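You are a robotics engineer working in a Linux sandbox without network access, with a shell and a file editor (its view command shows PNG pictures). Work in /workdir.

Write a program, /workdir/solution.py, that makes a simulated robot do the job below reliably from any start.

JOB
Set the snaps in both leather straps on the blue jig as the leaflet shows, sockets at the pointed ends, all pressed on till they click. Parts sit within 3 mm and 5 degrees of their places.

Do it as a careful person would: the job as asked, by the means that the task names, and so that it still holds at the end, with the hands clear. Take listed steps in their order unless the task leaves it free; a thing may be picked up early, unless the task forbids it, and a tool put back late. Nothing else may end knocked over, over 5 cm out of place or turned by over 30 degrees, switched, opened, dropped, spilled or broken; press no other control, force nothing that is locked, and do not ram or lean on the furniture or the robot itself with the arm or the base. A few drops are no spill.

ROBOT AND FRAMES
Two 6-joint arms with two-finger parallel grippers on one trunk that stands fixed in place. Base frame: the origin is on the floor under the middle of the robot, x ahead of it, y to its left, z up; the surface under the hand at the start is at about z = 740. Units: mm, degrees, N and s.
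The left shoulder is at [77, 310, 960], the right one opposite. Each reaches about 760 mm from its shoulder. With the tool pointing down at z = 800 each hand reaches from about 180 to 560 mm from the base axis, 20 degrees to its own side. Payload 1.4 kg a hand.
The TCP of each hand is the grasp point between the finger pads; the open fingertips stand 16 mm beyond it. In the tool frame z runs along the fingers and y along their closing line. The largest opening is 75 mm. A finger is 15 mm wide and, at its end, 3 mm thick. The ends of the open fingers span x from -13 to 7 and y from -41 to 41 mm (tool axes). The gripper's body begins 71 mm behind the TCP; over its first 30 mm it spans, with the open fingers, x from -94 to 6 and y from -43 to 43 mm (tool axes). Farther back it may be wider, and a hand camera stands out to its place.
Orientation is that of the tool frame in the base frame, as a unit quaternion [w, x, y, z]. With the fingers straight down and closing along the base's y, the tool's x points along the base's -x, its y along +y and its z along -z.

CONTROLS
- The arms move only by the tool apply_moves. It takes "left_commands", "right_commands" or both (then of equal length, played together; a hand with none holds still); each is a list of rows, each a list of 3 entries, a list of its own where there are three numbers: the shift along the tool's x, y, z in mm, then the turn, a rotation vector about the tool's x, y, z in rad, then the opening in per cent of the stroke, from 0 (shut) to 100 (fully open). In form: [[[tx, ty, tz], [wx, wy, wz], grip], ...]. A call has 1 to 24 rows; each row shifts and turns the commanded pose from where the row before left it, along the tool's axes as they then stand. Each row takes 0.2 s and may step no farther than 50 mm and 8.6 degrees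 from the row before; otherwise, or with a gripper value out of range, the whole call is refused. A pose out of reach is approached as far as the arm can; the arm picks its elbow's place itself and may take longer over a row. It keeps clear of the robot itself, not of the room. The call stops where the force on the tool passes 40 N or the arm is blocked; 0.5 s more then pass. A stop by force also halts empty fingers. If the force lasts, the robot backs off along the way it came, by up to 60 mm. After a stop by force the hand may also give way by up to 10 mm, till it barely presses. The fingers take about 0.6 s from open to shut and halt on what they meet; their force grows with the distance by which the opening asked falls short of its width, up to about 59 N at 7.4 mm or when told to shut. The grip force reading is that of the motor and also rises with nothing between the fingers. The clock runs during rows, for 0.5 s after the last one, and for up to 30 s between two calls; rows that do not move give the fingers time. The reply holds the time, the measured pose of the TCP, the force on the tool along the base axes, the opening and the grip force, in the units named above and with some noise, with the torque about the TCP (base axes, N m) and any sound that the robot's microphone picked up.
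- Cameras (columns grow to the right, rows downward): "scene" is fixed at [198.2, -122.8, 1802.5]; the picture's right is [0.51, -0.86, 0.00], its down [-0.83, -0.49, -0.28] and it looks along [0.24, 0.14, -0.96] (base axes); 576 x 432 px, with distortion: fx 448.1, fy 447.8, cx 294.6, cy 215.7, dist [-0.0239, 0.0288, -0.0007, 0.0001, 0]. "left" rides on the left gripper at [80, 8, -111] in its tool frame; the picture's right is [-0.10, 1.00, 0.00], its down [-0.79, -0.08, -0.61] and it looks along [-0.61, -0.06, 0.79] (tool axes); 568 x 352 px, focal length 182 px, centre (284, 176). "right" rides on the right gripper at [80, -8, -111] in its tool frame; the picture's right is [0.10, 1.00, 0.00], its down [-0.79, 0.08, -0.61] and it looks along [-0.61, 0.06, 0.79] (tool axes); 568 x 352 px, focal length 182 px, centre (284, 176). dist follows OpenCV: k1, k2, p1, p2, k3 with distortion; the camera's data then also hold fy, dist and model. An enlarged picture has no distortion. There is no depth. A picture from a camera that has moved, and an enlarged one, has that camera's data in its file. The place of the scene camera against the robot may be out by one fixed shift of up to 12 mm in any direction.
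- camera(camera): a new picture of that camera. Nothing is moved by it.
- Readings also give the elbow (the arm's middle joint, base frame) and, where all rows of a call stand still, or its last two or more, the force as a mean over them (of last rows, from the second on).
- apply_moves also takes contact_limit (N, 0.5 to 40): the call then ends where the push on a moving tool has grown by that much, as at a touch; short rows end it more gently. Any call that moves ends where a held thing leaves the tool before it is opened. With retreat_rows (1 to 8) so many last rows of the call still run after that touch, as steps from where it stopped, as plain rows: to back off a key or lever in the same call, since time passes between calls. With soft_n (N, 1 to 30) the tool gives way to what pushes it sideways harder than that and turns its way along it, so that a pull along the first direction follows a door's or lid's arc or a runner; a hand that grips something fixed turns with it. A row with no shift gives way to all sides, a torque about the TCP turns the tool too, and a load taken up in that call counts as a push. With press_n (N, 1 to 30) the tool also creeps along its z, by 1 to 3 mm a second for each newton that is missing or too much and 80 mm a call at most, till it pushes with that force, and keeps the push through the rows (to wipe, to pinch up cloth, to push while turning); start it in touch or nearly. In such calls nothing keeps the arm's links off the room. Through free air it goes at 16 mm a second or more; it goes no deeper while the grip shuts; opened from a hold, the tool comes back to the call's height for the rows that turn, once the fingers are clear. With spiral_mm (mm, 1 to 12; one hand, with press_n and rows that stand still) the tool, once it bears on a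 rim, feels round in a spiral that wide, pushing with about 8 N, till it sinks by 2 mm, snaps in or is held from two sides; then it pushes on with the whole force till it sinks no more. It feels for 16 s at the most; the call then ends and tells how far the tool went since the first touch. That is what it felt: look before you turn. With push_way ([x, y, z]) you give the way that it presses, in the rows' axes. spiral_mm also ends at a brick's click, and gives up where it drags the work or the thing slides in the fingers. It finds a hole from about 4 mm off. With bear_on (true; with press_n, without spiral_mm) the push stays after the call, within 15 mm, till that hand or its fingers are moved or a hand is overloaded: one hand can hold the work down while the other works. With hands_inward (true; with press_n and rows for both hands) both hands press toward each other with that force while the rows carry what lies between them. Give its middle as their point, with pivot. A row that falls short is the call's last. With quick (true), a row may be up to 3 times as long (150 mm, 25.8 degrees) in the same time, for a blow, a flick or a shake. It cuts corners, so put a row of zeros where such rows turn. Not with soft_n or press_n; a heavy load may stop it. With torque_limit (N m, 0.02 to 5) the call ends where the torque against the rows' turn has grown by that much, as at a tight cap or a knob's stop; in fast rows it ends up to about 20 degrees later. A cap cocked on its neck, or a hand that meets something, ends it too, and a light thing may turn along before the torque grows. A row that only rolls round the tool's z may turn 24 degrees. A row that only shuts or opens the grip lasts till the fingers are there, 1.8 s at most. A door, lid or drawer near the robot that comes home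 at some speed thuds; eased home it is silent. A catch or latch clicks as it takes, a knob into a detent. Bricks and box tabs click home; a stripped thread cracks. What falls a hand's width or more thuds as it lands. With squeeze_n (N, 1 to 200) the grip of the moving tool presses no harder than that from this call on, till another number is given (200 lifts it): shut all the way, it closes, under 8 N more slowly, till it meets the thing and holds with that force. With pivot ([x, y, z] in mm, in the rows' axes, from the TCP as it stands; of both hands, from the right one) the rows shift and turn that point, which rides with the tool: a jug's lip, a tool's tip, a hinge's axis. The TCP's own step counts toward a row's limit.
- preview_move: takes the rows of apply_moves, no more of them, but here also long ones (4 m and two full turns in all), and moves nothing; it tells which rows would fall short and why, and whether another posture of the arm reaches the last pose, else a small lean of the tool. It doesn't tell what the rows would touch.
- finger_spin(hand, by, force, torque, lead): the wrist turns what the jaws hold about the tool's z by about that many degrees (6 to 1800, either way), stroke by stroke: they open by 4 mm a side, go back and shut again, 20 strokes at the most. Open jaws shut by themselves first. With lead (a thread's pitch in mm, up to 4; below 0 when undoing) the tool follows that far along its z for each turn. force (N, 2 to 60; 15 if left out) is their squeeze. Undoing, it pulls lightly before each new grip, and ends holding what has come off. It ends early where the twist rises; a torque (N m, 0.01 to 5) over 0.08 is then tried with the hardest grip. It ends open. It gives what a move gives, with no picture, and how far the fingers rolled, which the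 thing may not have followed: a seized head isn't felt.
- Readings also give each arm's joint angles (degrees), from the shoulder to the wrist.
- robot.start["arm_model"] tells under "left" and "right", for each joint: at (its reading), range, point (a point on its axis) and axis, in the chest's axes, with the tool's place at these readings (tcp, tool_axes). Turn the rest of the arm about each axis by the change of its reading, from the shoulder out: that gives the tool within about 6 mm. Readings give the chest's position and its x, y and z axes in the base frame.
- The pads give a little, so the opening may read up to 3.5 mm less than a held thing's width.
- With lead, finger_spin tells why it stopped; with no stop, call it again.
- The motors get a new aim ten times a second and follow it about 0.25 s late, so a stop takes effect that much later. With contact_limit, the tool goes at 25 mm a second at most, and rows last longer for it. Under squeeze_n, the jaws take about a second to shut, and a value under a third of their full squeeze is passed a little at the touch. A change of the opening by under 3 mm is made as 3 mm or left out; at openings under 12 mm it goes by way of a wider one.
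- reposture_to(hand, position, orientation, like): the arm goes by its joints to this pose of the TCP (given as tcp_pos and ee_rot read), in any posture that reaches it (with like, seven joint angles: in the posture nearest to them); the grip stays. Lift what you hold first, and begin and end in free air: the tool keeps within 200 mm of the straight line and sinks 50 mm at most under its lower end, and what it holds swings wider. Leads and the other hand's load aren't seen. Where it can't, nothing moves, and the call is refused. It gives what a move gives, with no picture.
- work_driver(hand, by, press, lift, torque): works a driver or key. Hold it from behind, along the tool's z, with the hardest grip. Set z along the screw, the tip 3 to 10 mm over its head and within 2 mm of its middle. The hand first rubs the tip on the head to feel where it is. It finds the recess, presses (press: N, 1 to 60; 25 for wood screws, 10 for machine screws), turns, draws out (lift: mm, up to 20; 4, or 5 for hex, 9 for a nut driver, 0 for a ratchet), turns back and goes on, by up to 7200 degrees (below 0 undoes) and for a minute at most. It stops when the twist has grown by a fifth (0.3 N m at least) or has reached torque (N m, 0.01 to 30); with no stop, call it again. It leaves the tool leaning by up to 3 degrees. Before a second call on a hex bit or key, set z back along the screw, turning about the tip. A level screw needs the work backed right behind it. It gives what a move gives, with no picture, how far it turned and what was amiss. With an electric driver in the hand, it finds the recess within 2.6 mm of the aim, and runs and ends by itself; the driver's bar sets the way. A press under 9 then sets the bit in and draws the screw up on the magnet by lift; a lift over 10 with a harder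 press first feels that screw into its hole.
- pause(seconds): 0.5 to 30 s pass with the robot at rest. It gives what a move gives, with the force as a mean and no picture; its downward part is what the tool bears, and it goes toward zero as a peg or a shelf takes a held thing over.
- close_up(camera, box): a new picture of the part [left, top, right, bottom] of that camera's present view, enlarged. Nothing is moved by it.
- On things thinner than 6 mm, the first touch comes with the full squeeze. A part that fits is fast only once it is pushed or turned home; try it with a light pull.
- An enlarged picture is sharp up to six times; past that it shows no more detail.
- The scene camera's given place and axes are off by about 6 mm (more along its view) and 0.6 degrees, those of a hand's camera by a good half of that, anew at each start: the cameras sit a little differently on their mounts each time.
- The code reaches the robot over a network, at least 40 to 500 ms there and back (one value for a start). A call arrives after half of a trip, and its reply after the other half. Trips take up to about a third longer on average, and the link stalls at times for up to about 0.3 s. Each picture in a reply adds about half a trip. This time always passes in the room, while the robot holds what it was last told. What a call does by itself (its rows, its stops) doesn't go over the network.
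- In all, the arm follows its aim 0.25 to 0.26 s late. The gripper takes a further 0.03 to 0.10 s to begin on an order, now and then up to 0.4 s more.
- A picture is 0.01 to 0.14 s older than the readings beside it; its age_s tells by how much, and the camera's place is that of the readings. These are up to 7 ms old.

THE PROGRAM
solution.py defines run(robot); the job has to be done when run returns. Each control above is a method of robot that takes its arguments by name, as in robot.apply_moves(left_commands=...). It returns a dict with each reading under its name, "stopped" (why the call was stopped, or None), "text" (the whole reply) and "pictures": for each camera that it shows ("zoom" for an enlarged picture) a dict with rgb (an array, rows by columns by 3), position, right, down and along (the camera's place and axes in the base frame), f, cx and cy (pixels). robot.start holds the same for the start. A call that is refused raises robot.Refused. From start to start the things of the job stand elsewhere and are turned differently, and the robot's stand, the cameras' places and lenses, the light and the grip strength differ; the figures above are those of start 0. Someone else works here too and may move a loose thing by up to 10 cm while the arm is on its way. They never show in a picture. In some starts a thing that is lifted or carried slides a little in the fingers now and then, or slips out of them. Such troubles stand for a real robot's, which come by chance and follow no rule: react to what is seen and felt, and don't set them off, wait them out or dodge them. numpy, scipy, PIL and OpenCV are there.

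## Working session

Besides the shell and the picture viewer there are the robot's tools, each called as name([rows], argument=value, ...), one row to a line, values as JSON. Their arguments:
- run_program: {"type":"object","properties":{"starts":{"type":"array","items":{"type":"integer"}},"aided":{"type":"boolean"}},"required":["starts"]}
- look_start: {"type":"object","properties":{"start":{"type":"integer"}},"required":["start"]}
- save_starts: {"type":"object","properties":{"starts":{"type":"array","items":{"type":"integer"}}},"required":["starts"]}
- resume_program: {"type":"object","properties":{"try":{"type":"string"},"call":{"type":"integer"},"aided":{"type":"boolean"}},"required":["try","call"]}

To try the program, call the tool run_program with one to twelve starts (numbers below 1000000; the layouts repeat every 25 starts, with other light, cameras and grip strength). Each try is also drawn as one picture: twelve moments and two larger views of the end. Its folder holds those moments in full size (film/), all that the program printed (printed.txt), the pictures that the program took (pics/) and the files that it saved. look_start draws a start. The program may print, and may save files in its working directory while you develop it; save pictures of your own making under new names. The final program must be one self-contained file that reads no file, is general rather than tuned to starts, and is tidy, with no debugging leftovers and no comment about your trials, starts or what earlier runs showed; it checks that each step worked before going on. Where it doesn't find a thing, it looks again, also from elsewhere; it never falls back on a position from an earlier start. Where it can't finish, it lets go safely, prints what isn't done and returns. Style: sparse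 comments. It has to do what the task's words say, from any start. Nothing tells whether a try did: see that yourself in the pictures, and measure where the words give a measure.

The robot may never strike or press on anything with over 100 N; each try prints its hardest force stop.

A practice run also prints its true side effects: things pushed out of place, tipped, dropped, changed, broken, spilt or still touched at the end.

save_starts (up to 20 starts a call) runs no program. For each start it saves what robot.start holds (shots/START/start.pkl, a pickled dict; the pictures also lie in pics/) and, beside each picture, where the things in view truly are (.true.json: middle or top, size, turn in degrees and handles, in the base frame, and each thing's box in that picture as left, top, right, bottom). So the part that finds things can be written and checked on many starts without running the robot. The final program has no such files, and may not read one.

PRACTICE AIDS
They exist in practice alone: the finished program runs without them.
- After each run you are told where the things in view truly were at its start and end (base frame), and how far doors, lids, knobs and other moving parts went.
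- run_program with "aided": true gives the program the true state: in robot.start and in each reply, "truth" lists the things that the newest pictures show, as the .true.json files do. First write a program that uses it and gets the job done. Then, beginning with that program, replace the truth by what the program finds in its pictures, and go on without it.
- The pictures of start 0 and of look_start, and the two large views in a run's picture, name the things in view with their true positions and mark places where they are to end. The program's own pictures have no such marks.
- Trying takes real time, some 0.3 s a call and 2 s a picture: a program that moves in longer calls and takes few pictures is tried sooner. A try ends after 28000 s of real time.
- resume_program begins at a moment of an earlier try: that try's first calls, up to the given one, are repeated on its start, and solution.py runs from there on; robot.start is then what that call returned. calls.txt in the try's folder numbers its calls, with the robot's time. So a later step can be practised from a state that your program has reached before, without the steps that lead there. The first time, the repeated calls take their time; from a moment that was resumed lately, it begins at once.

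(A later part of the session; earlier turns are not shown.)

```bash
cd /workdir && cat src/e_arm.py src/f_scene.py
```

```text
# ---------------------------------------------------------------- one arm

def camera_pose(shot):
    return Pose(shot['position'], Rotation.from_matrix(np.c_[shot['right'], shot['down'], shot['along']]).as_matrix())


class Arm:
    """Keeps three poses apart: aim (commanded), read (from the motors) and pose (where the tool truly is)."""
    STIFFNESS = vec(80, 80, 80, 10, 10, 10) * 1000
    FRICTION = vec(.3, 1., .55, .45, .45, .4)
    SCATTER = vec(.09, .18, .24, .18, .13, .12)
    STROKE = 75.

    def __init__(self, robot, hand, belief):
        self.robot, self.hand, self.belief = robot, hand, belief
        self.side = 1 if hand == 'left' else -1
        self.linkage = Linkage(robot.start['arm_model'][hand], vec(*robot.start['chest position']))
        self.clicks, self.blocked, self.shortfalls = 0, False, 0
        self.note(robot.start)
        self.aim, self.grip, self.load = self.read, self.STROKE, None
        shot = robot.start['pictures'][hand]
        self.mount = self.read_mount = self.read.inv * camera_pose(shot)
        self.friction = self.FRICTION
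        self.view = vec(*shot['rgb'].shape[1::-1]), vec(shot['cx'], shot['cy']), shot['f']
        belief.add_arm(self)

    def note(self, reply):
        w, x, y, z = reply[self.hand + '_ee_rot']
        self.read = Pose(reply[self.hand + '_tcp_pos'], Rotation.from_quat([x, y, z, w]).as_matrix())
        self.opening, self.angles = reply[self.hand + '_gripper_width'], self.linkage.angles(reply[self.hand + '_joint angles'])
        self.listen(reply)

    def listen(self, reply):
        self.clicks += bool(re.search('heard:.*(snap|click)', reply['text']))

    @property
    def pose(self):
        return self.belief.true_tool(self, self.read)

    @property
    def joints(self):
        return self.linkage.joints(self.read)

    @property
    def corners(self):
        return [self.pose(body) for body in gripper(self.opening)]

    def joints_for(self, pose):
        return self.linkage.joints(self.belief.reading_for(self, pose))

    def room(self, pose):
        return self.linkage.room(self.belief.reading_for(self, pose))

    def outward(self, X):
        return bearing(X - self.linkage.base)

    def distance(self, X):
        return norm((X - self.linkage.base)[:2])

    def drawn_in(self, aim, margin=1.):
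        """The pose, brought toward the shoulder as far as it takes to reach it."""
        for _ in range(200):
            if self.linkage.solve(aim)[1] > margin:
                break
            aim = aim + unit(vec(*(self.linkage.base - aim.p)[:2], 0))
        return aim

    def send(self, aims, **options):
        """Runs through these commanded poses; False if the arm stopped on the way."""
        rows, at = [], self.aim
        for aim in aims:
            way = at.twist_to(aim)
            count = int(max(norm(way[:3]) / 49, np.degrees(norm(way[3:])) / 8.5)) + 1
            for _ in range(count):
                rows.append([*(way.reshape(2, 3) / count @ at.R).tolist(), self.grip / self.STROKE * 100])
                at = at.nudged(way / count)
        for i in range(0, len(rows), 24):
            reply = self.robot.apply_moves(**{self.hand + '_commands': rows[i:i + 24]}, **options)
            self.note(reply)
            stopped = reply['stopped'] or 'out of reach' in reply['text']
            if stopped:
                break
        self.aim, self.blocked = self.read if stopped else at, bool(reply['stopped'])
        self.shortfalls = self.shortfalls + 1 if stopped else 0
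        if self.load and 'left the tool' in str(stopped):
            self.send([self.aim] * 3)
        if self.load and not self.clicks and self.opening < 1.2:
            lost, self.load = self.load, None
            lost.lose()
            raise Setback(f'the {lost.name} has slipped out')
        return not stopped

    def hold(self, thing, pose):
        self.belief.forget(thing)
        thing.put(pose, self)
        self.load, self.clicks = thing, 0

    def set_grip(self, opening, **options):
        self.grip = float(np.clip(opening, 0, self.STROKE))
        self.send([self.aim], **options)

    def route(self, start, goal):
        a, b = self.linkage.joints(start), self.linkage.joints(goal)
        count = int(max(abs(b - a).max() / 6, norm(goal.p - start.p) / 35)) + 1
        poses = [self.linkage.pose(a + (b - a) * k / count) for k in range(1, count)]
        floor = min(start.p[2], goal.p[2])
        return [self.drawn_in(p + max(floor - p.p[2], 0) * UP) for p in poses] + [goal]

    def travel(self, goal):
        """Goes through free air, by its joints, as far as it gets."""
        goal = self.drawn_in(self.belief.reading_for(self, goal))
        if not self.send(self.route(self.aim, goal)):
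            self.send([self.drawn_in(self.read + 40 * UP)])
            self.send(self.route(self.aim, goal))

    def nudge(self, turn, free=True, pace=.7):
        """Turns the joints: the command leads each past its friction, then falls back so that it rests."""
        start, turn = self.angles, turn * (abs(turn) > .04)
        lead, count = np.sign(turn) * self.friction, min(int(abs(turn[:3]).max() / pace) + 2, 12)
        steps = [start + lead * min(k / 2, 1) + turn * min(k / count, 1) for k in range(1, count + 3)]
        steps += [start + turn + lead * share for share in (.5, 0, 0)]
        if self.send([self.drawn_in(self.linkage.pose(q), -1.5) for q in steps]) and free:
            miss = np.clip(self.angles - self.linkage.joints(self.aim), -2 * self.SCATTER, 2 * self.SCATTER)
            self.aim = self.linkage.pose(self.angles - miss / 2)
            self.friction = np.clip(self.friction - .15 * miss * np.sign(turn), .5 * self.FRICTION, 1.6 * self.FRICTION)

    def shift(self, way, **options):
        self.nudge(self.linkage.joints(self.drawn_in(self.read + way)) - self.joints, **options)

    def rise(self, height):
        """Goes up until the TCP is this high."""
        if height > self.pose.p[2] + 4:
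            self.shift((height - self.pose.p[2]) * UP, pace=1.5)

    def leverage(self, q, point):
        """Twist of a point in the tool's frame for a degree of each joint."""
        return np.radians(carried(self.linkage.pose(q).R @ point) @ self.linkage.jacobian(q))

    @property
    def tip(self):
        return self.load.local.p if self.load else vec(0, 0, 16)

    def settle(self, goal, mm, deg=2.5, slack=0., ease=1., tries=20):
        """Works the soft joints onto a pose, moving no more of them than needed; slack is allowed along the shoulder's arc.

        Tells how many nudges it took.
        """
        target, axes = self.joints_for(goal), (goal * self.load.local).R if self.load else np.eye(3)
        effect = block_diag(axes.T, axes.T) @ self.leverage(target, self.tip)
        arc = effect[:, 1] / effect[2, 1]
        effect = np.linalg.solve(np.linalg.cholesky(spread(mm, deg) + slack ** 2 * np.outer(arc, arc)), effect)
        noise = (norm(effect, axis=0) * self.SCATTER) ** 2
        for done in range(tries):
            miss = effect @ (target - self.joints)
            if norm(miss) < (1 + done / 15 if done else ease):
                return done
            plans = []
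            for chosen in product((0, 1), repeat=6):
                turn = np.linalg.pinv(effect * chosen) @ miss
                left = norm(miss - effect @ turn)
                plans.append(((left > .75, left ** 2 + .15 * noise @ chosen), turn))
            self.nudge(min(plans, key=lambda plan: plan[0])[1])
            if self.blocked:
                raise Setback(f'the {self.hand} hand is blocked')
            if done > 1 and self.shortfalls > 2:
                self.linkage.shunned.append(target)
                raise Setback(f'the {self.hand} hand does not reach its place')
        return tries

    def over(self, goal, height):
        """The pose from which the shoulder alone lets the tool down onto the goal."""
        q = self.joints_for(goal)
        back = q + np.eye(6)[1] * height / self.leverage(q, self.tip)[2, 1]
        return self.belief.true_tool(self, self.linkage.pose(back))

    def dip(self, depth):
        """Sinks by the shoulder alone, which adds no scatter to the side; it bears lightly on what it meets."""
        self.nudge(-np.eye(6)[1] * depth / self.leverage(self.joints, self.tip)[2, 1], free=False, pace=.4)

    def push(self, rest, forces):
        """Winds up the joints from these angles so that the tip pushes with one force after another."""
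        levers = np.degrees(self.leverage(rest, self.tip)[:3])
        self.send([self.linkage.pose(rest + np.degrees(force @ levers / self.STIFFNESS)) for force in forces])

    def rock(self, sink, force=5.):
        """Bears down with a push that circles, so that what sticks on a chamfer slides down it."""
        circling = [force * (.5 * min(k / 3, 1) * heading(45 * k) - UP) for k in range(18)]
        self.push(self.linkage.joints(self.read + -sink * UP), [*circling, -force * UP, *[-2 * UP] * 3])

    def relax(self):
        for _ in range(2):
            self.send([self.aim.nudged(self.aim.twist_to(self.read) / 2), self.read])

    def picture(self, zoom=1., at=None):
        if zoom == 1:
            reply = self.robot.camera(camera=self.hand)
        else:
            (size, centre, f), d = self.view, (self.pose * self.mount).inv(at)
            middle = np.clip(centre + f * d[:2] / max(d[2], 5), size / zoom / 2, size - size / zoom / 2)
            box = np.r_[middle - size / zoom / 2, middle + size / zoom / 2]
            reply = self.robot.close_up(camera=self.hand, box=box.round(1).tolist())
        self.listen(reply)
        shot = reply['pictures'][self.hand if zoom == 1 else 'zoom']
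        self.read = camera_pose(shot) * self.read_mount.inv
        self.angles = self.joints
        return Picture(shot, self.pose * self.mount, self.corners)

    def calibrate(self):
        """Finds where the camera sits against the fingers, from their tips at two openings over bare table."""
        marks = []
        for opening in (self.STROKE, 35):
            self.set_grip(opening)
            picture = self.picture(4., self.pose([5, 0, 14]))
            picture.pose = self.mount
            for side in (-1, 1):
                tip = vec(5.3, side * (self.opening / 2 + 1.73), 15.5)
                marks.append((picture, tip, dark_tip(picture, tip)))

        def misfit(twist):
            for picture, _, _ in marks:
                picture.pose = self.mount.nudged(twist)
            gaps = [(picture.pixel(tip) - uv) / .3 for picture, tip, uv in marks]
            return np.r_[np.ravel(gaps), twist / [3, 3, 3, .006, .006, .006]]

        fit = least_squares(misfit, np.zeros(6), x_scale=[1, 1, 1, .005, .005, .005])
        if abs(fit.fun).max() < 4:
            self.mount = self.mount.nudged(fit.x)
            return True
        return False


# ---------------------------------------------------------------- what is where

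class Scene:
    def __init__(self, robot):
        self.belief = Belief()
        self.arms = [Arm(robot, hand, self.belief) for hand in ('left', 'right')]
        self.jig, self.rack, self.boards, self.parts, self.straps = None, None, [], [], {}

    @property
    def landmarks(self):
        return list(self.belief.origin)

    @property
    def loose(self):
        return [*self.parts, *self.straps.values()]

    def at_rest(self, but=None):
        return [thing for thing in dict.fromkeys(self.landmarks + self.loose) if thing is not but and thing.base not in self.arms and not thing.astray]

    def obstacles(self, but=None):
        boxes = [(thing.pose, *block) for thing in self.at_rest(but) for block in thing.shape.blocks]
        return Obstacles(boxes + [(self.rack, *block) for block in RACK if self.rack])

    def floor(self, X):
        """The point under X on the table or on a flat thing."""
        levels = [TABLE]
        for thing in self.at_rest():
            at = thing.pose.inv(X)[:2]
            sunk = POCKET_DEPTH * (thing is self.jig and norm(POCKETS[:, :2] - at, axis=1).min() < 7)
            levels += [thing.pose.p[2] + high[2] - sunk for low, high in thing.shape.blocks
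                       if isinstance(thing.shape, Slab) and all(low[:2] < at) and all(at < high[:2])]
        return vec(X[0], X[1], max(levels))

    def screens(self, thing, pose=None):
        """Bodies that may hide some of a thing's edges."""
        pose = pose or thing.pose
        return [(pose * other.local)(other.shape.corners) if other.base is thing else other.corners
                for other in self.loose if other is not thing and not other.astray and other.pose.p[2] > pose.p[2] - 1]

    def edges(self, thing):
        if thing.shape is not JIG:
            return thing.shape.edges
        caps = [part.local.p for part in self.parts if part.base is thing]
        return np.vstack([JIG.edges, *(moved(FILLED_POCKET if any(norm(cap - at) < 9 for cap in caps) else POCKET, Pose(at)) for at in POCKETS)])

    def fit(self, arm, picture, thing, start=None):
        doubt = self.belief.doubt(arm, thing)
        return fit_edges(picture, self.edges(thing), thing.pose, doubt, self.screens(thing, start), start, 2 if start else 0)

    def search(self, arm, picture, thing, radius, count, turn=90):
        """Fits of a flat thing wherever its colours show within radius of its expected place, turned no more than this."""
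        shape, expected = thing.shape, thing.pose
        reverse = flat((shape.outline[:, 0].min() + shape.outline[:, 0].max(), 0, 0), 180)
        for guess in islice(sweep(picture, shape, expected.p[2], expected.p, radius), count):
            doubt = self.belief.doubt(arm, Thing(shape, guess)) + Belief.RESTING + Belief.ADRIFT
            fits = [fit_edges(picture, self.edges(thing), start, doubt, self.screens(thing, start), slack=8)
                    for start in (guess, guess * reverse) if abs(wrap(start.yaw - expected.yaw)) <= turn + 1]
            yield max(fits, key=lambda fit: fit.share)

    def adopt(self, arm, picture, thing, fit):
        self.belief.learn(arm, thing, fit.pose, fit.doubt)
        picture.pose = arm.pose * arm.mount

    def register(self, arm, picture, thing, care):
        """Fits a landmark: 'seek' also looks for it elsewhere, 'track' trusts that it is in place, 'aside' takes a clear fit only."""
        fit = self.fit(arm, picture, thing)
        if care == 'seek' and fit.share < .7:
            for found in self.search(arm, picture, thing, 130, 2):
                if found.share > max(fit.share + .1, .55):
                    way = thing.pose.twist_to(found.pose)
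                    if way @ np.linalg.solve(self.belief.doubt(arm, thing), way) > 60:
                        self.belief.unsettle(thing)
                    fit = self.fit(arm, picture, thing, found.pose)
                    break
        if fit.share < (.7 if care == 'aside' else .45) and not (care == 'track' and fit.bulk > .55):
            return False
        self.adopt(arm, picture, thing, fit)
        return True

    def look(self, arm, needed=None, care='track'):
        """A wide picture, by which the arm finds its true pose against the landmarks in view; None if the needed one is not there."""
        picture = arm.picture()
        self.belief.age(arm)
        picture.pose = arm.pose * arm.mount
        if needed and not self.register(arm, picture, needed, care):
            return None
        for rank, thing in enumerate(sorted(self.landmarks, key=lambda thing: norm(thing.pose.p - arm.pose.p))):
            if thing is not needed and thing.shape.height > 5 and (rank == 0 or norm((thing.pose.p - arm.pose.p)[:2]) < 220):
                self.register(arm, picture, thing, 'seek' if rank == 0 and not needed else 'aside')
        return picture

    def discover(self, arm, picture, shape, around, radius, least=.7, yaw=None):
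        """Landmarks of this shape that the picture shows and that are not yet known."""
        for found in self.search(arm, picture, Thing(shape, flat(around, yaw or 0)), radius, 3, 180 if yaw is None else 90):
            if found.share > least and all(norm(found.pose.p - known.pose.p) > 105 for known in self.landmarks if known.shape is shape):
                thing = Thing(shape, flat((*found.pose.p[:2], around[2]), found.pose.yaw))
                self.belief.add_landmark(thing)
                self.adopt(arm, picture, thing, self.fit(arm, picture, thing, found.pose))
                yield thing

    def close_up(self, arm, X):
        return arm.picture(np.clip(norm(X - (arm.pose * arm.mount).p) / 36, 1.5, 6), X + 4 * UP)

    def match(self, picture, part, poses, reach, hidden=()):
        """For each of these poses of a part: how well the picture shows it so within reach, and where at that level."""
        level = poses[0].p[2]
        free = picture.without([*hidden, *(other.corners for other in self.loose if other is not part and other.pose.p[2] > level + 5 and not other.astray)])
        matches = [match_shape(picture, part.shape.edges(pose.inv(picture.pose.p)), pose, reach, free) for pose in poses]
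        return [(score, Pose(picture.on_level(uv, pose.p[2]), pose.R)) for (uv, score), pose in zip(matches, poses)]

    def update(self, picture, part, reach=4.):
        """Brings a part's place up to date, on its base or in the fingers."""
        (score, pose), = self.match(picture, part, [part.pose], reach)
        if score < .15:
            if part.base not in self.arms:
                part.lose()
            raise Setback(f'the {part.name} is not where it was')
        part.put(pose, part.base)

    def turn_in_hand(self, picture, part):
        """Finds roughly how a part has turned between the fingers; tells by how much, and how far it may have slid."""
        turns, sight, ways = range(-50, 51, 5), unit(part.pose.p - picture.pose.p), []
        poses = [part.pose.turned(part.base.pose.R[:, 1], deg, part.pose(.6 * part.shape.height * UP)) for deg in turns]
        for reach in (2, 8):
            for deg, pose, (score, found) in zip(turns, poses, self.match(picture, part, poses, reach)):
                slide, face_on = norm(np.cross(found.p - pose.p, sight)), abs(sight @ pose.R[:, 2])
                odds = (.9 - abs(deg) / 400 if deg else 1) * (1 - slide / 35) * min(.8 + face_on, 1)
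                ways.append((score * odds, (pose, deg, reach)))
        pose, deg, reach = ranked(ways)[0]
        part.put(pose, part.base)
        return deg, reach

    def measure(self, picture, part, depth, tilt=0.):
        """Also finds a part's distance, which its size tells, and its tilt, given how doubtful they are. Tells how well it fits."""
        held = part.base in self.arms
        turn, reach = self.turn_in_hand(picture, part) if held else (0, 9)
        tilt, before = tilt + 3 * bool(turn), part.pose
        self.update(picture, part, reach)
        sight = unit(part.pose.p - picture.pose.p)
        slide = norm(np.cross(before.p - part.pose.p, sight))
        edges = part.shape.edges(part.pose.inv(picture.pose.p))
        if slide > 1.2 and held or depth > 2:
            depths = np.arange(-12, 12.1, 1.5)
            start = before.p + np.cross(sight, np.cross(part.pose.p - before.p, sight))
            scores = np.array([match_shape(picture, edges, Pose(start + d * sight, before.R), 1)[1] for d in depths])
            weights = np.maximum(scores - .8 * scores.max(), 0) + 1e-9
            part.put(Pose(start + sight * (weights @ depths) / weights.sum(), before.R), part.base)
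        slide, across = slide * held, picture.pose.R[:, 0]
        turning = np.outer(across, across) if held else np.eye(3) - np.outer(before.R[:, 2], before.R[:, 2])
        doubt = spread(.3, .2) + block_diag(np.outer(sight, sight) * (depth + slide) ** 2, turning * np.radians(tilt + slide) ** 2)
        fit = fit_edges(picture, edges, part.pose, doubt, slack=.6)
        if fit.bulk > .55:
            part.put(fit.pose, part.base)
        return fit.bulk

    def identify(self, pictures, part, ground, reach, tilts=None):
        """Takes a part to lie near a point in the way that the pictures show best; tells whether it is there."""
        shape, hidden = part.shape, self.lookalikes(part)
        tilts = tilts or {np.clip(tilt + more, 0, 180) for tilt in shape.tilts for more in (-15, 0, 15)} | {30}

        def best(turns, ground, reach):
            views = [self.match(picture, part, [shape.resting(R, ground) for R in turns], reach, hidden) for picture in pictures]
            scores = np.mean([[score for score, _ in view] for view in views], 0)
            odds = [(1.5 if tilt < 45 else 1) * (1.06 if round(tilt) in shape.tilts else 1) for tilt in map(tipped, turns)]
            i = np.argmax((scores - .1) * odds)
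            return scores[i], views[-1][i][1]

        score, pose = best(tumbles(tilts, 18), ground, reach)
        score, pose = best([pose.R @ R for R in tumbles((0, 5, 10), 4)], vec(*pose(shape.middle)[:2], ground[2]), 2 + 2 * len(pictures))
        red, _, blue = np.median(sample(pictures[-1].rgb, pictures[-1].pixel(pose(shape.corners * [.7, .7, 1]))), 0) + 8
        print(' identify %.2f' % score, pose.p, '%.0f %.2f' % (tipped(pose.R), blue / red))
        if score < (.26 if tipped(pose.R) < 45 else .2) or blue > 1.25 * red:
            return False
        part.put(pose)
        return True

    def lookalikes(self, part):
        return [other.corners for other in self.parts if other is not part and (part.shape is CAP or other.shape is not CAP)]

    def glimpses(self, arm, part, around):
        """Points within some 60 mm on which a lost part may lie, the likeliest first."""
        shape, picture, matches = part.shape, arm.picture(2., around), []
        for x, y in product((-40, 0, 40), repeat=2):
            poses = [shape.resting(R, self.floor(around + (x, y, 0))) for R in tumbles(shape.tilts, 40)]
            matches += self.match(picture, part, poses, 21, self.lookalikes(part))
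        spots = ranked((score, pose(shape.middle)) for score, pose in matches if score > .17)
        while spots:
            print(' glimpse', spots[0])
            uv = picture.pixel(spots[0])
            spots = [spot for spot in spots if norm(picture.pixel(spot) - uv) > 16 * picture.scale(spot)]
            grounds = [self.floor(picture.on_level(uv, level + shape.middle[2])) for level in TABLE + np.arange(20, -1, -4)]
            yield min(grounds, key=lambda ground: norm(picture.pixel(ground + shape.middle) - uv))

    def retrieve(self, arm, picture, strap):
        """Looks for a lost strap, which may lie on other things, and makes it a landmark again."""
        shape, last, fits = strap.shape, strap.pose, []
        for level in TABLE + LEATHER + vec(0, RAILS, 26):
            guess = Thing(shape, flat((*last.p[:2], level), last.yaw))
            doubt = self.belief.doubt(arm, guess) + Belief.ADRIFT + Belief.LEANING
            for start in [guess.pose, *(found.pose for found in self.search(arm, picture, guess, 160, 2))]:
                fit = fit_edges(picture, shape.edges, start, doubt, self.screens(strap, start), slack=5)
                if all(norm(fit.pose.p - other.pose.p) > 20 for other in self.straps.values() if other is not strap):
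                    fits.append(fit)
        best = max(fits, key=lambda fit: fit.share + fit.bulk, default=None)
        print(' retrieve', best and (best.share, best.bulk, best.pose(STRAP_ENDS).ravel(), tipped(best.pose.R)))
        if not best or best.share < .45:
            return False
        level = abs(best.pose(STRAP_ENDS)[:, 2] - TABLE - LEATHER).max() < 5
        strap.put(flat((*best.pose.p[:2], TABLE + LEATHER), best.pose.yaw) if level else best.pose)
        self.belief.add_landmark(strap, level)
        self.adopt(arm, picture, strap, self.fit(arm, picture, strap, best.pose))
        return True

    def fit_held(self, arm, picture):
        """Brings a strap's place in the fingers up to date."""
        strap, pivot = arm.load, arm.pose([0, 0, 14])
        along, across, up = strap.pose.R.T
        carry = carried(strap.pose.p - pivot) @ block_diag(strap.pose.R, strap.pose.R)
        fit = fit_edges(picture, strap.shape.edges, strap.pose, carry @ spread((1.5, .6, .6), (1, 1.2, .6)) @ carry.T)
        if fit.share < .6:
            doubt = carry @ spread((5, 1, 2), (3, 4, 2)) @ carry.T
            starts = [strap.pose.turned(up, yaw, pivot).turned(across, pitch, pivot) + slide * along
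                      for yaw, pitch, slide in product((-4, -2, 0, 2, 4), (-8, 0, 8), (-7, 0, 7))]
            best = max((fit_edges(picture, strap.shape.edges, start, doubt, slack=3) for start in starts), key=lambda fit: fit.share + fit.bulk)
            fit = best if best.share + best.bulk > fit.share + fit.bulk + .15 else fit
        if fit.share > .3:
            strap.put(fit.pose, arm)
        return fit.share > .3

    def stock(self, arm, board):
        """How yellow a board's parts are, and which of them stands where on it."""
        picture = arm.picture(2., board.pose.p + PEDESTAL * UP)
        layouts = []
        for way in (1, -1):
            places = [(shape, board.pose * Pose((way * x, way * y, PEDESTAL)))
                      for x, top in zip(STANDS, (SOCKET, STUD) * 2) for shape, y in ((CAP, -26), (top, 26))]
            score = sum(match_shape(picture, shape.edges(place.inv(picture.pose.p)), place, 1.5)[1] for shape, place in places)
            layouts.append((score, places))
        places = max(layouts, key=lambda layout: layout[0])[1]
        on_parts = picture.free > picture.without([place(shape.corners) for shape, place in places])
        level = np.log(picture.rgb[on_parts] + 8)
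        return np.median(level[:, 1] - level[:, 2]), [Thing(shape, place, board) for shape, place in places]
```

```bash
cd /workdir && cat src/g_job.py src/h_parts.py
```

```text
# ---------------------------------------------------------------- getting about

CARRY = TABLE + 75
# Places to look from: back from a thing, above it, and the hand's turn.
VANTAGES = (20, 130, 0), (30, 210, 0), (0, 170, 55), (0, 170, -55), (110, 240, 0)


class Worker:
    def __init__(self, robot):
        self.scene = Scene(robot)
        self.arms, self.active, self.searches = self.scene.arms, None, 0

    def park(self, arm):
        arm.rise(CARRY + 20)
        arm.travel(Pose((250, 380 * arm.side, 880), attitude(20 * arm.side, 0)))

    def take_up(self, arm):
        """Lets this arm work, with the other one out of its way."""
        if self.active not in (None, arm):
            self.park(self.active)
        self.active = arm

    def nearest(self, X):
        return min(self.arms, key=lambda arm: arm.distance(X))

    def handy(self, X):
        return self.active if self.active.distance(X) < 450 else self.nearest(X)

    def fly(self, arm, goal):
        self.take_up(arm)
        arm.rise(CARRY)
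        arm.travel(goal + max(CARRY - goal.p[2], 0) * UP)

    def overlook(self, arm, X, back=60., height=130., turn=0.):
        """Brings the hand to where its camera sees a point clear of the fingers."""
        toward = arm.outward(X)
        lean = 5 if turn else np.clip((arm.distance(X) - 440) / 6, 10, 35)
        self.fly(arm, Pose(X - heading(toward) * back + height * UP, attitude(toward + turn, lean)))

    def locate(self, arm, thing):
        """Looks for a landmark from one place after another."""
        for vantage in VANTAGES:
            self.overlook(arm, thing.pose.p, *vantage)
            picture = self.scene.look(arm, thing, 'seek')
            if picture:
                return picture
        if thing in self.scene.loose:
            self.scene.belief.forget(thing)
            thing.lose()
            raise Setback(f'the {thing.name} is not where it was')
        raise Trouble(f'the {thing.name} is not found')

    def hover(self, arm, thing, goal):
        """Brings the hand to a pose that depends on a landmark, and makes sure that this is still where it was."""
        care = 'seek'
        for _ in range(4):
            self.fly(arm, goal())
            picture = self.scene.look(arm, thing, care)
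            if picture and norm((goal().p - arm.pose.p)[:2]) < 30:
                return picture
            if not picture:
                self.locate(arm, thing)
            if arm.room(goal()) < -25:
                break
            care = 'track'
        raise Setback(f'the {arm.hand} hand does not get to its place')

    def check(self, arm, thing):
        picture = self.scene.look(arm, thing)
        if not picture:
            raise Setback(f'the {thing.name} is not where it was')
        if arm.load and isinstance(arm.load.shape, Slab):
            self.scene.fit_held(arm, picture)

    def close_in(self, arm, thing, goal, mm, closer=None, **options):
        """Settles on a pose that depends on a landmark, and on what a closer look adds, till a new look agrees."""
        arm.settle(goal(), np.maximum(mm, 1.8) if closer else mm, **options)
        for looks in range(7):
            if thing:
                self.check(arm, thing)
            if closer:
                closer()
            if not arm.settle(goal(), mm, ease=1.3 + .3 * looks, **options):
                return
        raise Setback(f'the {arm.hand} hand does not come to rest')

    def survey(self):
        scene = self.scene
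        for arm in self.arms:
            self.park(arm)
        for arm in self.arms:
            for x, y, z, lean in ((250, 340, 900, -10), (250, 340, 845, 0), (230, 260, 870, 8), (260, 200, 830, -8), (240, 300, 930, -14)):
                arm.travel(Pose((x, y * arm.side, z), attitude(10 * arm.side, lean)))
                if arm.calibrate():
                    break
            else:
                raise Trouble(f'the {arm.hand} fingertips are not seen')
        for x, y, toward, lean in ((330, 230, -12, 28), (330, 350, 15, 25), (380, 90, -25, 22)):
            for arm in self.arms:
                self.take_up(arm)
                arm.grip = 20
                arm.travel(Pose((x, y * arm.side, 990), attitude(toward * arm.side, lean)))
                picture = scene.look(arm)
                scene.jig = scene.jig or next(scene.discover(arm, picture, JIG, vec(480, 0, TABLE + JIG.height), 400), None)
                scene.boards += scene.discover(arm, picture, BOARD, vec(480, 0, TABLE + BOARD.height), 520)
            if scene.jig and len(scene.boards) >= 2:
                break
        else:
            raise Trouble('the jig and the two boards with the parts are not all found')
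        stocks = []
        for board in sorted(scene.boards, key=lambda board: board.pose.p[1]):
            arm = self.nearest(board.pose.p)
            self.locate(arm, board)
            stocks.append(scene.stock(arm, board))
        for metal, (_, parts) in zip(('nickel', 'brass'), sorted(stocks, key=lambda stock: stock[0])):
            scene.parts += [Thing(part.shape, part.pose, part.base, metal) for part in parts]
        self.find_straps()

    def find_straps(self):
        scene, level, brown = self.scene, TABLE + RAILS + LEATHER, None
        for y in (0, -110, 110, -220, 220):
            around = vec(660, y, level)
            arm = self.nearest(around)
            self.overlook(arm, around, 90, 170)
            picture = scene.look(arm)
            brown = brown or next(scene.discover(arm, picture, STRAPS['brass'], around, 220, .45), None)
            black = brown and next(scene.discover(arm, picture, STRAPS['nickel'], brown.pose([0, 64, 0]), 30, .45, brown.pose.yaw), None)
            if black:
                scene.straps, scene.rack = {'brass': brown, 'nickel': black}, brown.pose
                return
        raise Trouble('the straps are not found')


# ---------------------------------------------------------------- caps, sockets and studs

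# Opening before and after the grip, height of the fingertips over the part's foot, squeeze, height of the way in over its seat.
Grip = namedtuple('Grip', 'wide shut height squeeze mouth')
POST_HEIGHT = 6.6
GRIPS = {CAP: Grip(24, 3.3, 6.8, 30, POCKET_DEPTH), SOCKET: Grip(33, 17, 2.4, 200, POST_HEIGHT), STUD: Grip(26, 9.5, 4.1, 200, POST_HEIGHT)}
ACROSS = Grip(31, 18, 1, 30, 0)
LEANS = range(-44, 49, 4)
FINGERTIPS = vec([-6, 0, 16], [7, 0, 16])
# After a miss the aim is varied, outward and to the side.
STRAYS = vec([0, 0, 0], [0, 0, 0], [-1.1, 0, 0], [.6, 1, 0], [.6, -1, 0], [-1.1, 1.6, 0], [-1.1, -1.6, 0], [1.9, 0, 0])


def grip_pose(arm, shape, foot, lean):
    toward = arm.outward(foot)
    R = attitude(toward, lean)
    corner = foot + GRIPS[shape].height * UP - heading(toward) * np.clip(6.5 - lean / 7, 1.5, 5)
    return Pose(corner - R @ [6.5, 0, 16], R)


def cross_grip(part, toward, lean, lift):
    """The hand across the widest place of a part that lies anyhow, with the fingertips at least lift above what it lies on."""
    R = attitude(toward, lean)
    tool = Pose(part.pose(part.shape.middle) - R @ [.5 + lean / 10, 0, 12], R)
    return tool + max(part.corners[:, 2].min() + lift - tool(FINGERTIPS)[:, 2].min(), 0) * UP


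def place_pose(arm, foot):
    held = arm.load.local
    R = about(2, arm.outward(foot) - bearing(held.R[1]) + 90) @ held.R.T
    return Pose(foot - R @ held.p, R)


def lean_for(arm, shape, *feet):
    """The least lean that leaves the arm room at all these places, most at the last; infinite if it does not reach them."""
    for lean in range(10, 39, 2):
        tools = [grip_pose(arm, shape, foot + 12 * UP, lean) for foot in feet]
        want = min(5 + 3.2 * (38 - lean), 50)
        if min(map(arm.room, tools)) > min(want, 15) and arm.linkage.solve(tools[-1])[1] > want:
            return lean
    return np.inf


class Setter(Worker):
    def find_part(self, part):
        """Searches around the place where a part was lost, and makes sure from a second side."""
        scene, last = self.scene, part.pose.p
        tiles = sorted((last + (x, y, 0) for x, y in product(range(-200, 201, 100), repeat=2)), key=lambda X: norm(X - last))
        for X, vantage in [*product(tiles[:1], VANTAGES[:1] + VANTAGES[2:4]), *product(tiles[1:], VANTAGES[:1])]:
            if not 170 < X[0] < 780:
                continue
            arm = self.handy(X)
            arm.grip = ACROSS.wide
            self.overlook(arm, scene.floor(X), *vantage)
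            scene.look(arm)
            for ground in islice(scene.glimpses(arm, part, scene.floor(X)), 4):
                first = scene.close_up(arm, ground)
                if scene.identify([first], part, ground, 10):
                    ground = scene.floor(part.pose(part.shape.middle))
                    part.lose()
                    self.searches += 1
                    self.overlook(arm, ground, 10, 110, (50, -50, 25, -25)[self.searches % 4])
                    scene.look(arm)
                    if scene.identify([first, scene.close_up(arm, ground)], part, ground, 10):
                        return
        raise Trouble(f'the {part.name} is lost')

    def fetch(self, part, seat):
        """Picks a part up, if possible with a hand that also reaches its seat; one that has fallen over or lies cramped is set down anew."""
        shape, grip, obstacles = part.shape, GRIPS[part.shape], self.scene.obstacles(part)
        foot = lambda: part.pose(grip.height * UP) - grip.height * UP
        for feet in ((foot(), self.scene.jig.pose(seat)), (foot(),)) if tipped(part.pose.R) < (25 if shape is CAP else 14) else ():
            lean, _, arm = min((lean_for(arm, shape, *feet), arm.distance(feet[-1]), arm) for arm in self.arms)
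            tool = lambda: grip_pose(arm, shape, foot(), lean)
            if lean < np.inf and (part.base or obstacles.clearance(tool()(skin(grip.wide))) > 0):
                return self.pick(arm, part, grip, tool)
        plans, points, axis = [], skin(ACROSS.wide), part.pose.R[:, 2]
        for toward, lean, lift in product(bearing(axis) + np.arange(0, 360, 15), LEANS[1:-2], (1, 3, 5)):
            tool = cross_grip(part, toward, lean, lift)
            skew = abs(tool.R[:, 1] @ axis)
            for arm in self.arms if skew < .4 else ():
                room = min(arm.room(tool), arm.room(tool + 45 * UP))
                gap = obstacles.clearance(tool(points)) if room > 3 else -np.inf
                if gap > -1:
                    tilt = min(tipped(attitude(0, last) @ tool.R.T @ part.pose.R) for last in LEANS)
                    merit = min(room, 20) / 8 + min(gap, 3) - max(tilt, 20) / 6 - abs(lean - 10) / 40 - 12 * skew - lift / 2
                    plans.append((merit, (arm, toward, lean, lift)))
        if not plans:
            raise Trouble(f'the {part.name} is out of reach')
        arm, *way = ranked(plans)[0]
        print('across', arm.hand, way, tipped(part.pose.R))
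        self.pick(arm, part, ACROSS, lambda: cross_grip(part, *way))
        self.put_down(arm, seat)

    def feel_table(self, arm, part, tool):
        """Touches the table on either side of a loose part to learn its level, by which the camera tells its distance."""
        scene, opening = self.scene, max(arm.grip, ACROSS.wide)
        above = lambda pose: pose(skin(opening))[:, 2].min() - part.corners[:, 2].min()
        touch = tool() + -above(tool()) * UP
        if scene.floor(part.pose.p)[2] == TABLE and scene.obstacles(part).clearance(touch(skin(opening))) > 3:
            arm.grip = opening
            arm.settle(arm.over(touch, 7), 1.5)
            arm.dip(15)
            print(' table', above(arm.pose), part.corners[:, 2].min())
            part.put(part.pose + (above(arm.pose) + .4) * UP)
            arm.shift(8 * UP)

    def pick(self, arm, part, grip, tool):
        scene, base = self.scene, part.base
        print('pick', part.name, arm.hand, tipped(-tool().R))
        arm.grip = grip.wide
        self.hover(arm, base, lambda: tool() + 40 * UP)
        follow = lambda reach=9: scene.update(scene.close_up(arm, part.pose.p), part, reach)
        follow(5 if base else 9)
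        self.close_in(arm, base, lambda: tool() + 14 * UP, 2.5)
        if scene.measure(scene.close_up(arm, part.pose.p), part, *((0, 0) if base else (2.5, 3))) < .45:
            part.lose()
            raise Setback(f'the {part.name} does not stand as it did')
        if not base:
            self.feel_table(arm, part, tool)
            follow()
        for lift in (0, 1.2, 2.4):
            self.close_in(arm, base, lambda: tool() + lift * UP, (1.4, 1.4, 1), None if base else follow)
            print(' at', arm.pose.p - tool().p)
            arm.set_grip(0, squeeze_n=grip.squeeze)
            print(' shut', arm.opening)
            shut = arm.opening
            if abs(shut - grip.shut) < 2 or grip is ACROSS and shut > 2:
                break
            arm.set_grip(grip.wide)
            if shut < grip.shut or lift > 2:
                part.lose()
                raise Setback(f'the {part.name} does not sit in the fingers')
        if base:
            scene.look(arm, base)
        axis, closing = part.pose.R[:, 2], arm.pose.R[:, 1]
        arm.hold(part, part.pose.turned(unit(np.cross(closing, axis)), np.degrees(np.arcsin(axis @ closing)), part.pose(grip.height * UP)))
        follow(6)
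        print(' held', part.local.p)
        arm.shift(14 * UP, pace=.4)

    def release(self, arm, pose, base):
        part, arm.load = arm.load, None
        part.put(pose, base)
        arm.set_grip(max(arm.opening, GRIPS[part.shape].shut) + 11)
        arm.shift(20 * UP)

    def landing(self, arm, seat):
        """The hand's pose in which its part, as upright as can be, touches a free place of the table in reach of the hand for its seat."""
        part, jig, obstacles, points = arm.load, self.scene.jig, self.scene.obstacles(), skin(arm.opening + 11)
        setter, spots = self.nearest(jig.pose(seat)), []
        for spot in vec(*product(range(250, 561, 20), range(-300, 301, 25), [TABLE])):
            free = obstacles.clearance([spot + 5 * UP])
            if free > 20 and lean_for(setter, part.shape, spot, jig.pose(seat)) < np.inf:
                spots.append((min(free, 45) - norm(spot - jig.pose.p) / 8 - max(setter.distance(spot) - 400, 0) / 6, spot))
        for lean in sorted(LEANS, key=lambda lean: tipped(attitude(0, lean) @ part.local.R)):
            for turn, spot in product((0, 45, -45, 90, -90), ranked(spots)):
                tool = part.shape.resting(attitude(arm.outward(spot) + turn, lean) @ part.local.R, spot) * part.local.inv
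                lift = max(TABLE - tool(points)[:, 2].min(), 0)
                if lift < 4 and min(arm.room(tool), arm.room(tool + 50 * UP)) > 10 and obstacles.clearance(tool(points)) > 12:
                    print('landing', spot, turn, lean, lift, tipped(tool.R @ part.local.R))
                    return tool + lift * UP
        raise Trouble(f'there is no place to set the {part.name} down')

    def put_down(self, arm, seat):
        part, goal = arm.load, self.landing(arm, seat)
        self.hover(arm, None, lambda: goal + 45 * UP)
        self.close_in(arm, None, lambda: arm.over(goal, 7), 3, deg=1.5)
        arm.dip(12)
        print(' on table', arm.pose.p - goal.p)
        self.release(arm, part.pose, None)
        part.lose()

    def can_set(self, arm, seat):
        """Whether the part is held so that this hand can set it."""
        foot = self.scene.jig.pose(seat)
        tool = place_pose(arm, foot)
        lean = np.degrees(np.arctan2(tool.R[:, 2] @ heading(arm.outward(foot)), -tool.R[2, 2]))
        return 0 < lean < 43 and arm.room(tool) > 2 and tool(FINGERTIPS)[:, 2].min() > foot[2]

    def land(self, arm, seat, stray, height):
        """Lets the part down through the mouth of its pocket or post, aiming for this height over the seat; gives the seat as seen."""
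        scene, jig, part = self.scene, self.scene.jig, arm.load
        target = Thing(MOUTH if part.shape is CAP else POST, jig.pose * Pose(seat), jig)
        lead = about(2, arm.outward(target.pose.p)) @ stray + (GRIPS[part.shape].mouth - .6) * UP

        def closer():
            picture = scene.close_up(arm, part.pose.p - 6 * UP)
            scene.measure(picture, part, 1.5 if part.shape is CAP else 0, 1.5)
            if not self.can_set(arm, seat):
                raise Setback(f'the {part.name} has turned in the fingers')
            (score, pose), = scene.match(picture, target, [jig.pose * Pose(seat)], 4)
            print(' target', score, jig.pose.inv(pose.p) - seat)
            if score > .2:
                target.put(pose, jig)

        self.close_in(arm, jig, lambda: arm.over(place_pose(arm, target.pose.p + lead), 9), .5, closer, slack=1.5)
        print(' over', jig.pose.inv(part.pose.p) - target.local.p)
        arm.dip(part.pose.p[2] - target.pose.p[2] - height)
        print(' down', jig.pose.inv(part.pose.p) - target.local.p)
        return target.local.p

    def offset(self, arm, seat):
        """Where the part is seen to be from its seat."""
        scene, part = self.scene, arm.load
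        self.check(arm, scene.jig)
        scene.measure(scene.close_up(arm, part.pose.p), part, 0, 2)
        off = scene.jig.pose.inv(part.pose.p) - seat
        print(' SEEN', part.name, arm.hand, about(2, -arm.outward(arm.pose.p)) @ scene.jig.pose.R @ off, 'lean %.0f' % tipped(-arm.pose.R))
        return off

    def in_pocket(self, cap, seat):
        jig = self.scene.jig
        off = jig.pose.inv(cap.pose.p) - seat
        print(' lies', off, tipped(cap.pose.R))
        if norm(off[:2]) > 2 or off[2] > 1.5 or tipped(cap.pose.R) > 7:
            return False
        cap.put(jig.pose * Pose(seat), jig)
        return True

    def seat_cap(self, arm, seat):
        scene, cap = self.scene, arm.load
        for tries, stray in enumerate(STRAYS):
            off = self.offset(arm, self.land(arm, seat, stray, -5))
            if off[2] < 1.8 + .2 * tries and norm(off[:2]) < 3:
                break
            arm.shift((12 - off[2]) * UP)
        else:
            raise Setback(f'the {cap.name} misses its pocket')
        self.release(arm, scene.jig.pose * Pose(seat), None)
        cap.lose()
        self.check(arm, scene.jig)
        ground = scene.jig.pose(seat)
        if not (scene.identify([scene.close_up(arm, ground)], cap, ground, 5, (0, 15)) and self.in_pocket(cap, seat)):
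            raise Setback(f'the {cap.name} does not lie in its pocket')

    def press(self, arm, seat):
        """Pushes harder and harder till the part clicks; the post holds it, and a push along the fingers spares the wrist."""
        top, foot = arm.load, self.scene.jig.pose(seat)
        rest, outward = arm.joints_for(arm.pose + (foot - top.pose.p)), heading(arm.outward(foot))
        way = outward * np.clip(arm.pose.R[:, 2] @ outward - .17, 0, .27) - UP
        arm.push(rest, np.outer((5, 8, 11), -UP))
        for force in (18, 24, 29, 33):
            if not arm.clicks:
                arm.push(rest, np.outer(8 + (force - 8) * vec(.3, .6, .85, 1, 1, 1, 1, .6, .3, 0), way))
                print('  press', force, arm.clicks, top.pose.p - foot)

    def perched(self, arm, post, lenience=0.):
        """Whether the part has missed its post. On the post's tip its height is known, and with it its distance from the camera."""
        jig, top, off = self.scene.jig, arm.load, self.offset(arm, post)
        sight = unit(top.pose.p - (arm.pose * arm.mount).p) @ jig.pose.R
        on_axis = off[2] - sight[2] * (off[:2] @ sight[:2]) / (sight[:2] @ sight[:2])
        print(' on axis %.1f' % on_axis)
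        if norm(off[:2]) < 5 and np.clip(on_axis, off[2] - .5, off[2] + .5) < 3.7 + lenience:
            return False
        if norm(off[:2]) < 7:
            top.put(top.pose + jig.pose.R @ sight * np.clip(.7 * (POST_HEIGHT - .4 - off[2]) / sight[2], -3, 3), arm)
        return True

    def seat_top(self, arm, seat):
        jig, top = self.scene.jig, arm.load
        for tries, stray in enumerate(STRAYS):
            arm.clicks = 0
            post = self.land(arm, seat, stray, 1.5)
            height = lambda: jig.pose.inv(top.pose.p)[2] - post[2]
            if height() > POST_HEIGHT:
                arm.push(arm.joints, np.outer((1.5, 3, 3, 3, 2, 2), -UP))
                print(' borne', height())
            if height() < POST_HEIGHT + .3:
                arm.rock(height())
            threaded = arm.clicks or not self.perched(arm, post, .1 * tries)
            if threaded:
                self.press(arm, post)
            arm.relax()
            if arm.clicks:
                return self.release(arm, jig.pose * Pose(post), jig)
            if threaded:
                self.perched(arm, post, -.5)
            arm.shift((jig.pose(post)[2] + 15 - top.pose.p[2]) * UP, pace=.4)
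        raise Setback(f'the {top.name} has not clicked')

    def set_part(self, part, seat):
        jig, reason, failures = self.scene.jig, f'the {part.name} does not get to stand upright', 0
        for _ in range(16):
            try:
                if part.astray:
                    self.find_part(part)
                    if part.shape is CAP and self.in_pocket(part, seat):
                        return
                if part.base is jig:
                    return
                if part.base not in self.arms:
                    failures = 0
                    self.fetch(part, seat)
                elif failures > 1 or not self.can_set(part.base, seat):
                    self.put_down(part.base, seat)
                else:
                    arm = part.base
                    self.hover(arm, jig, lambda: place_pose(arm, jig.pose(seat) + 40 * UP))
                    (self.seat_cap if part.shape is CAP else self.seat_top)(arm, seat)
            except Setback as setback:
                print('SETBACK', setback)
                reason, failures = setback, failures + 1
        raise Trouble(reason)
```

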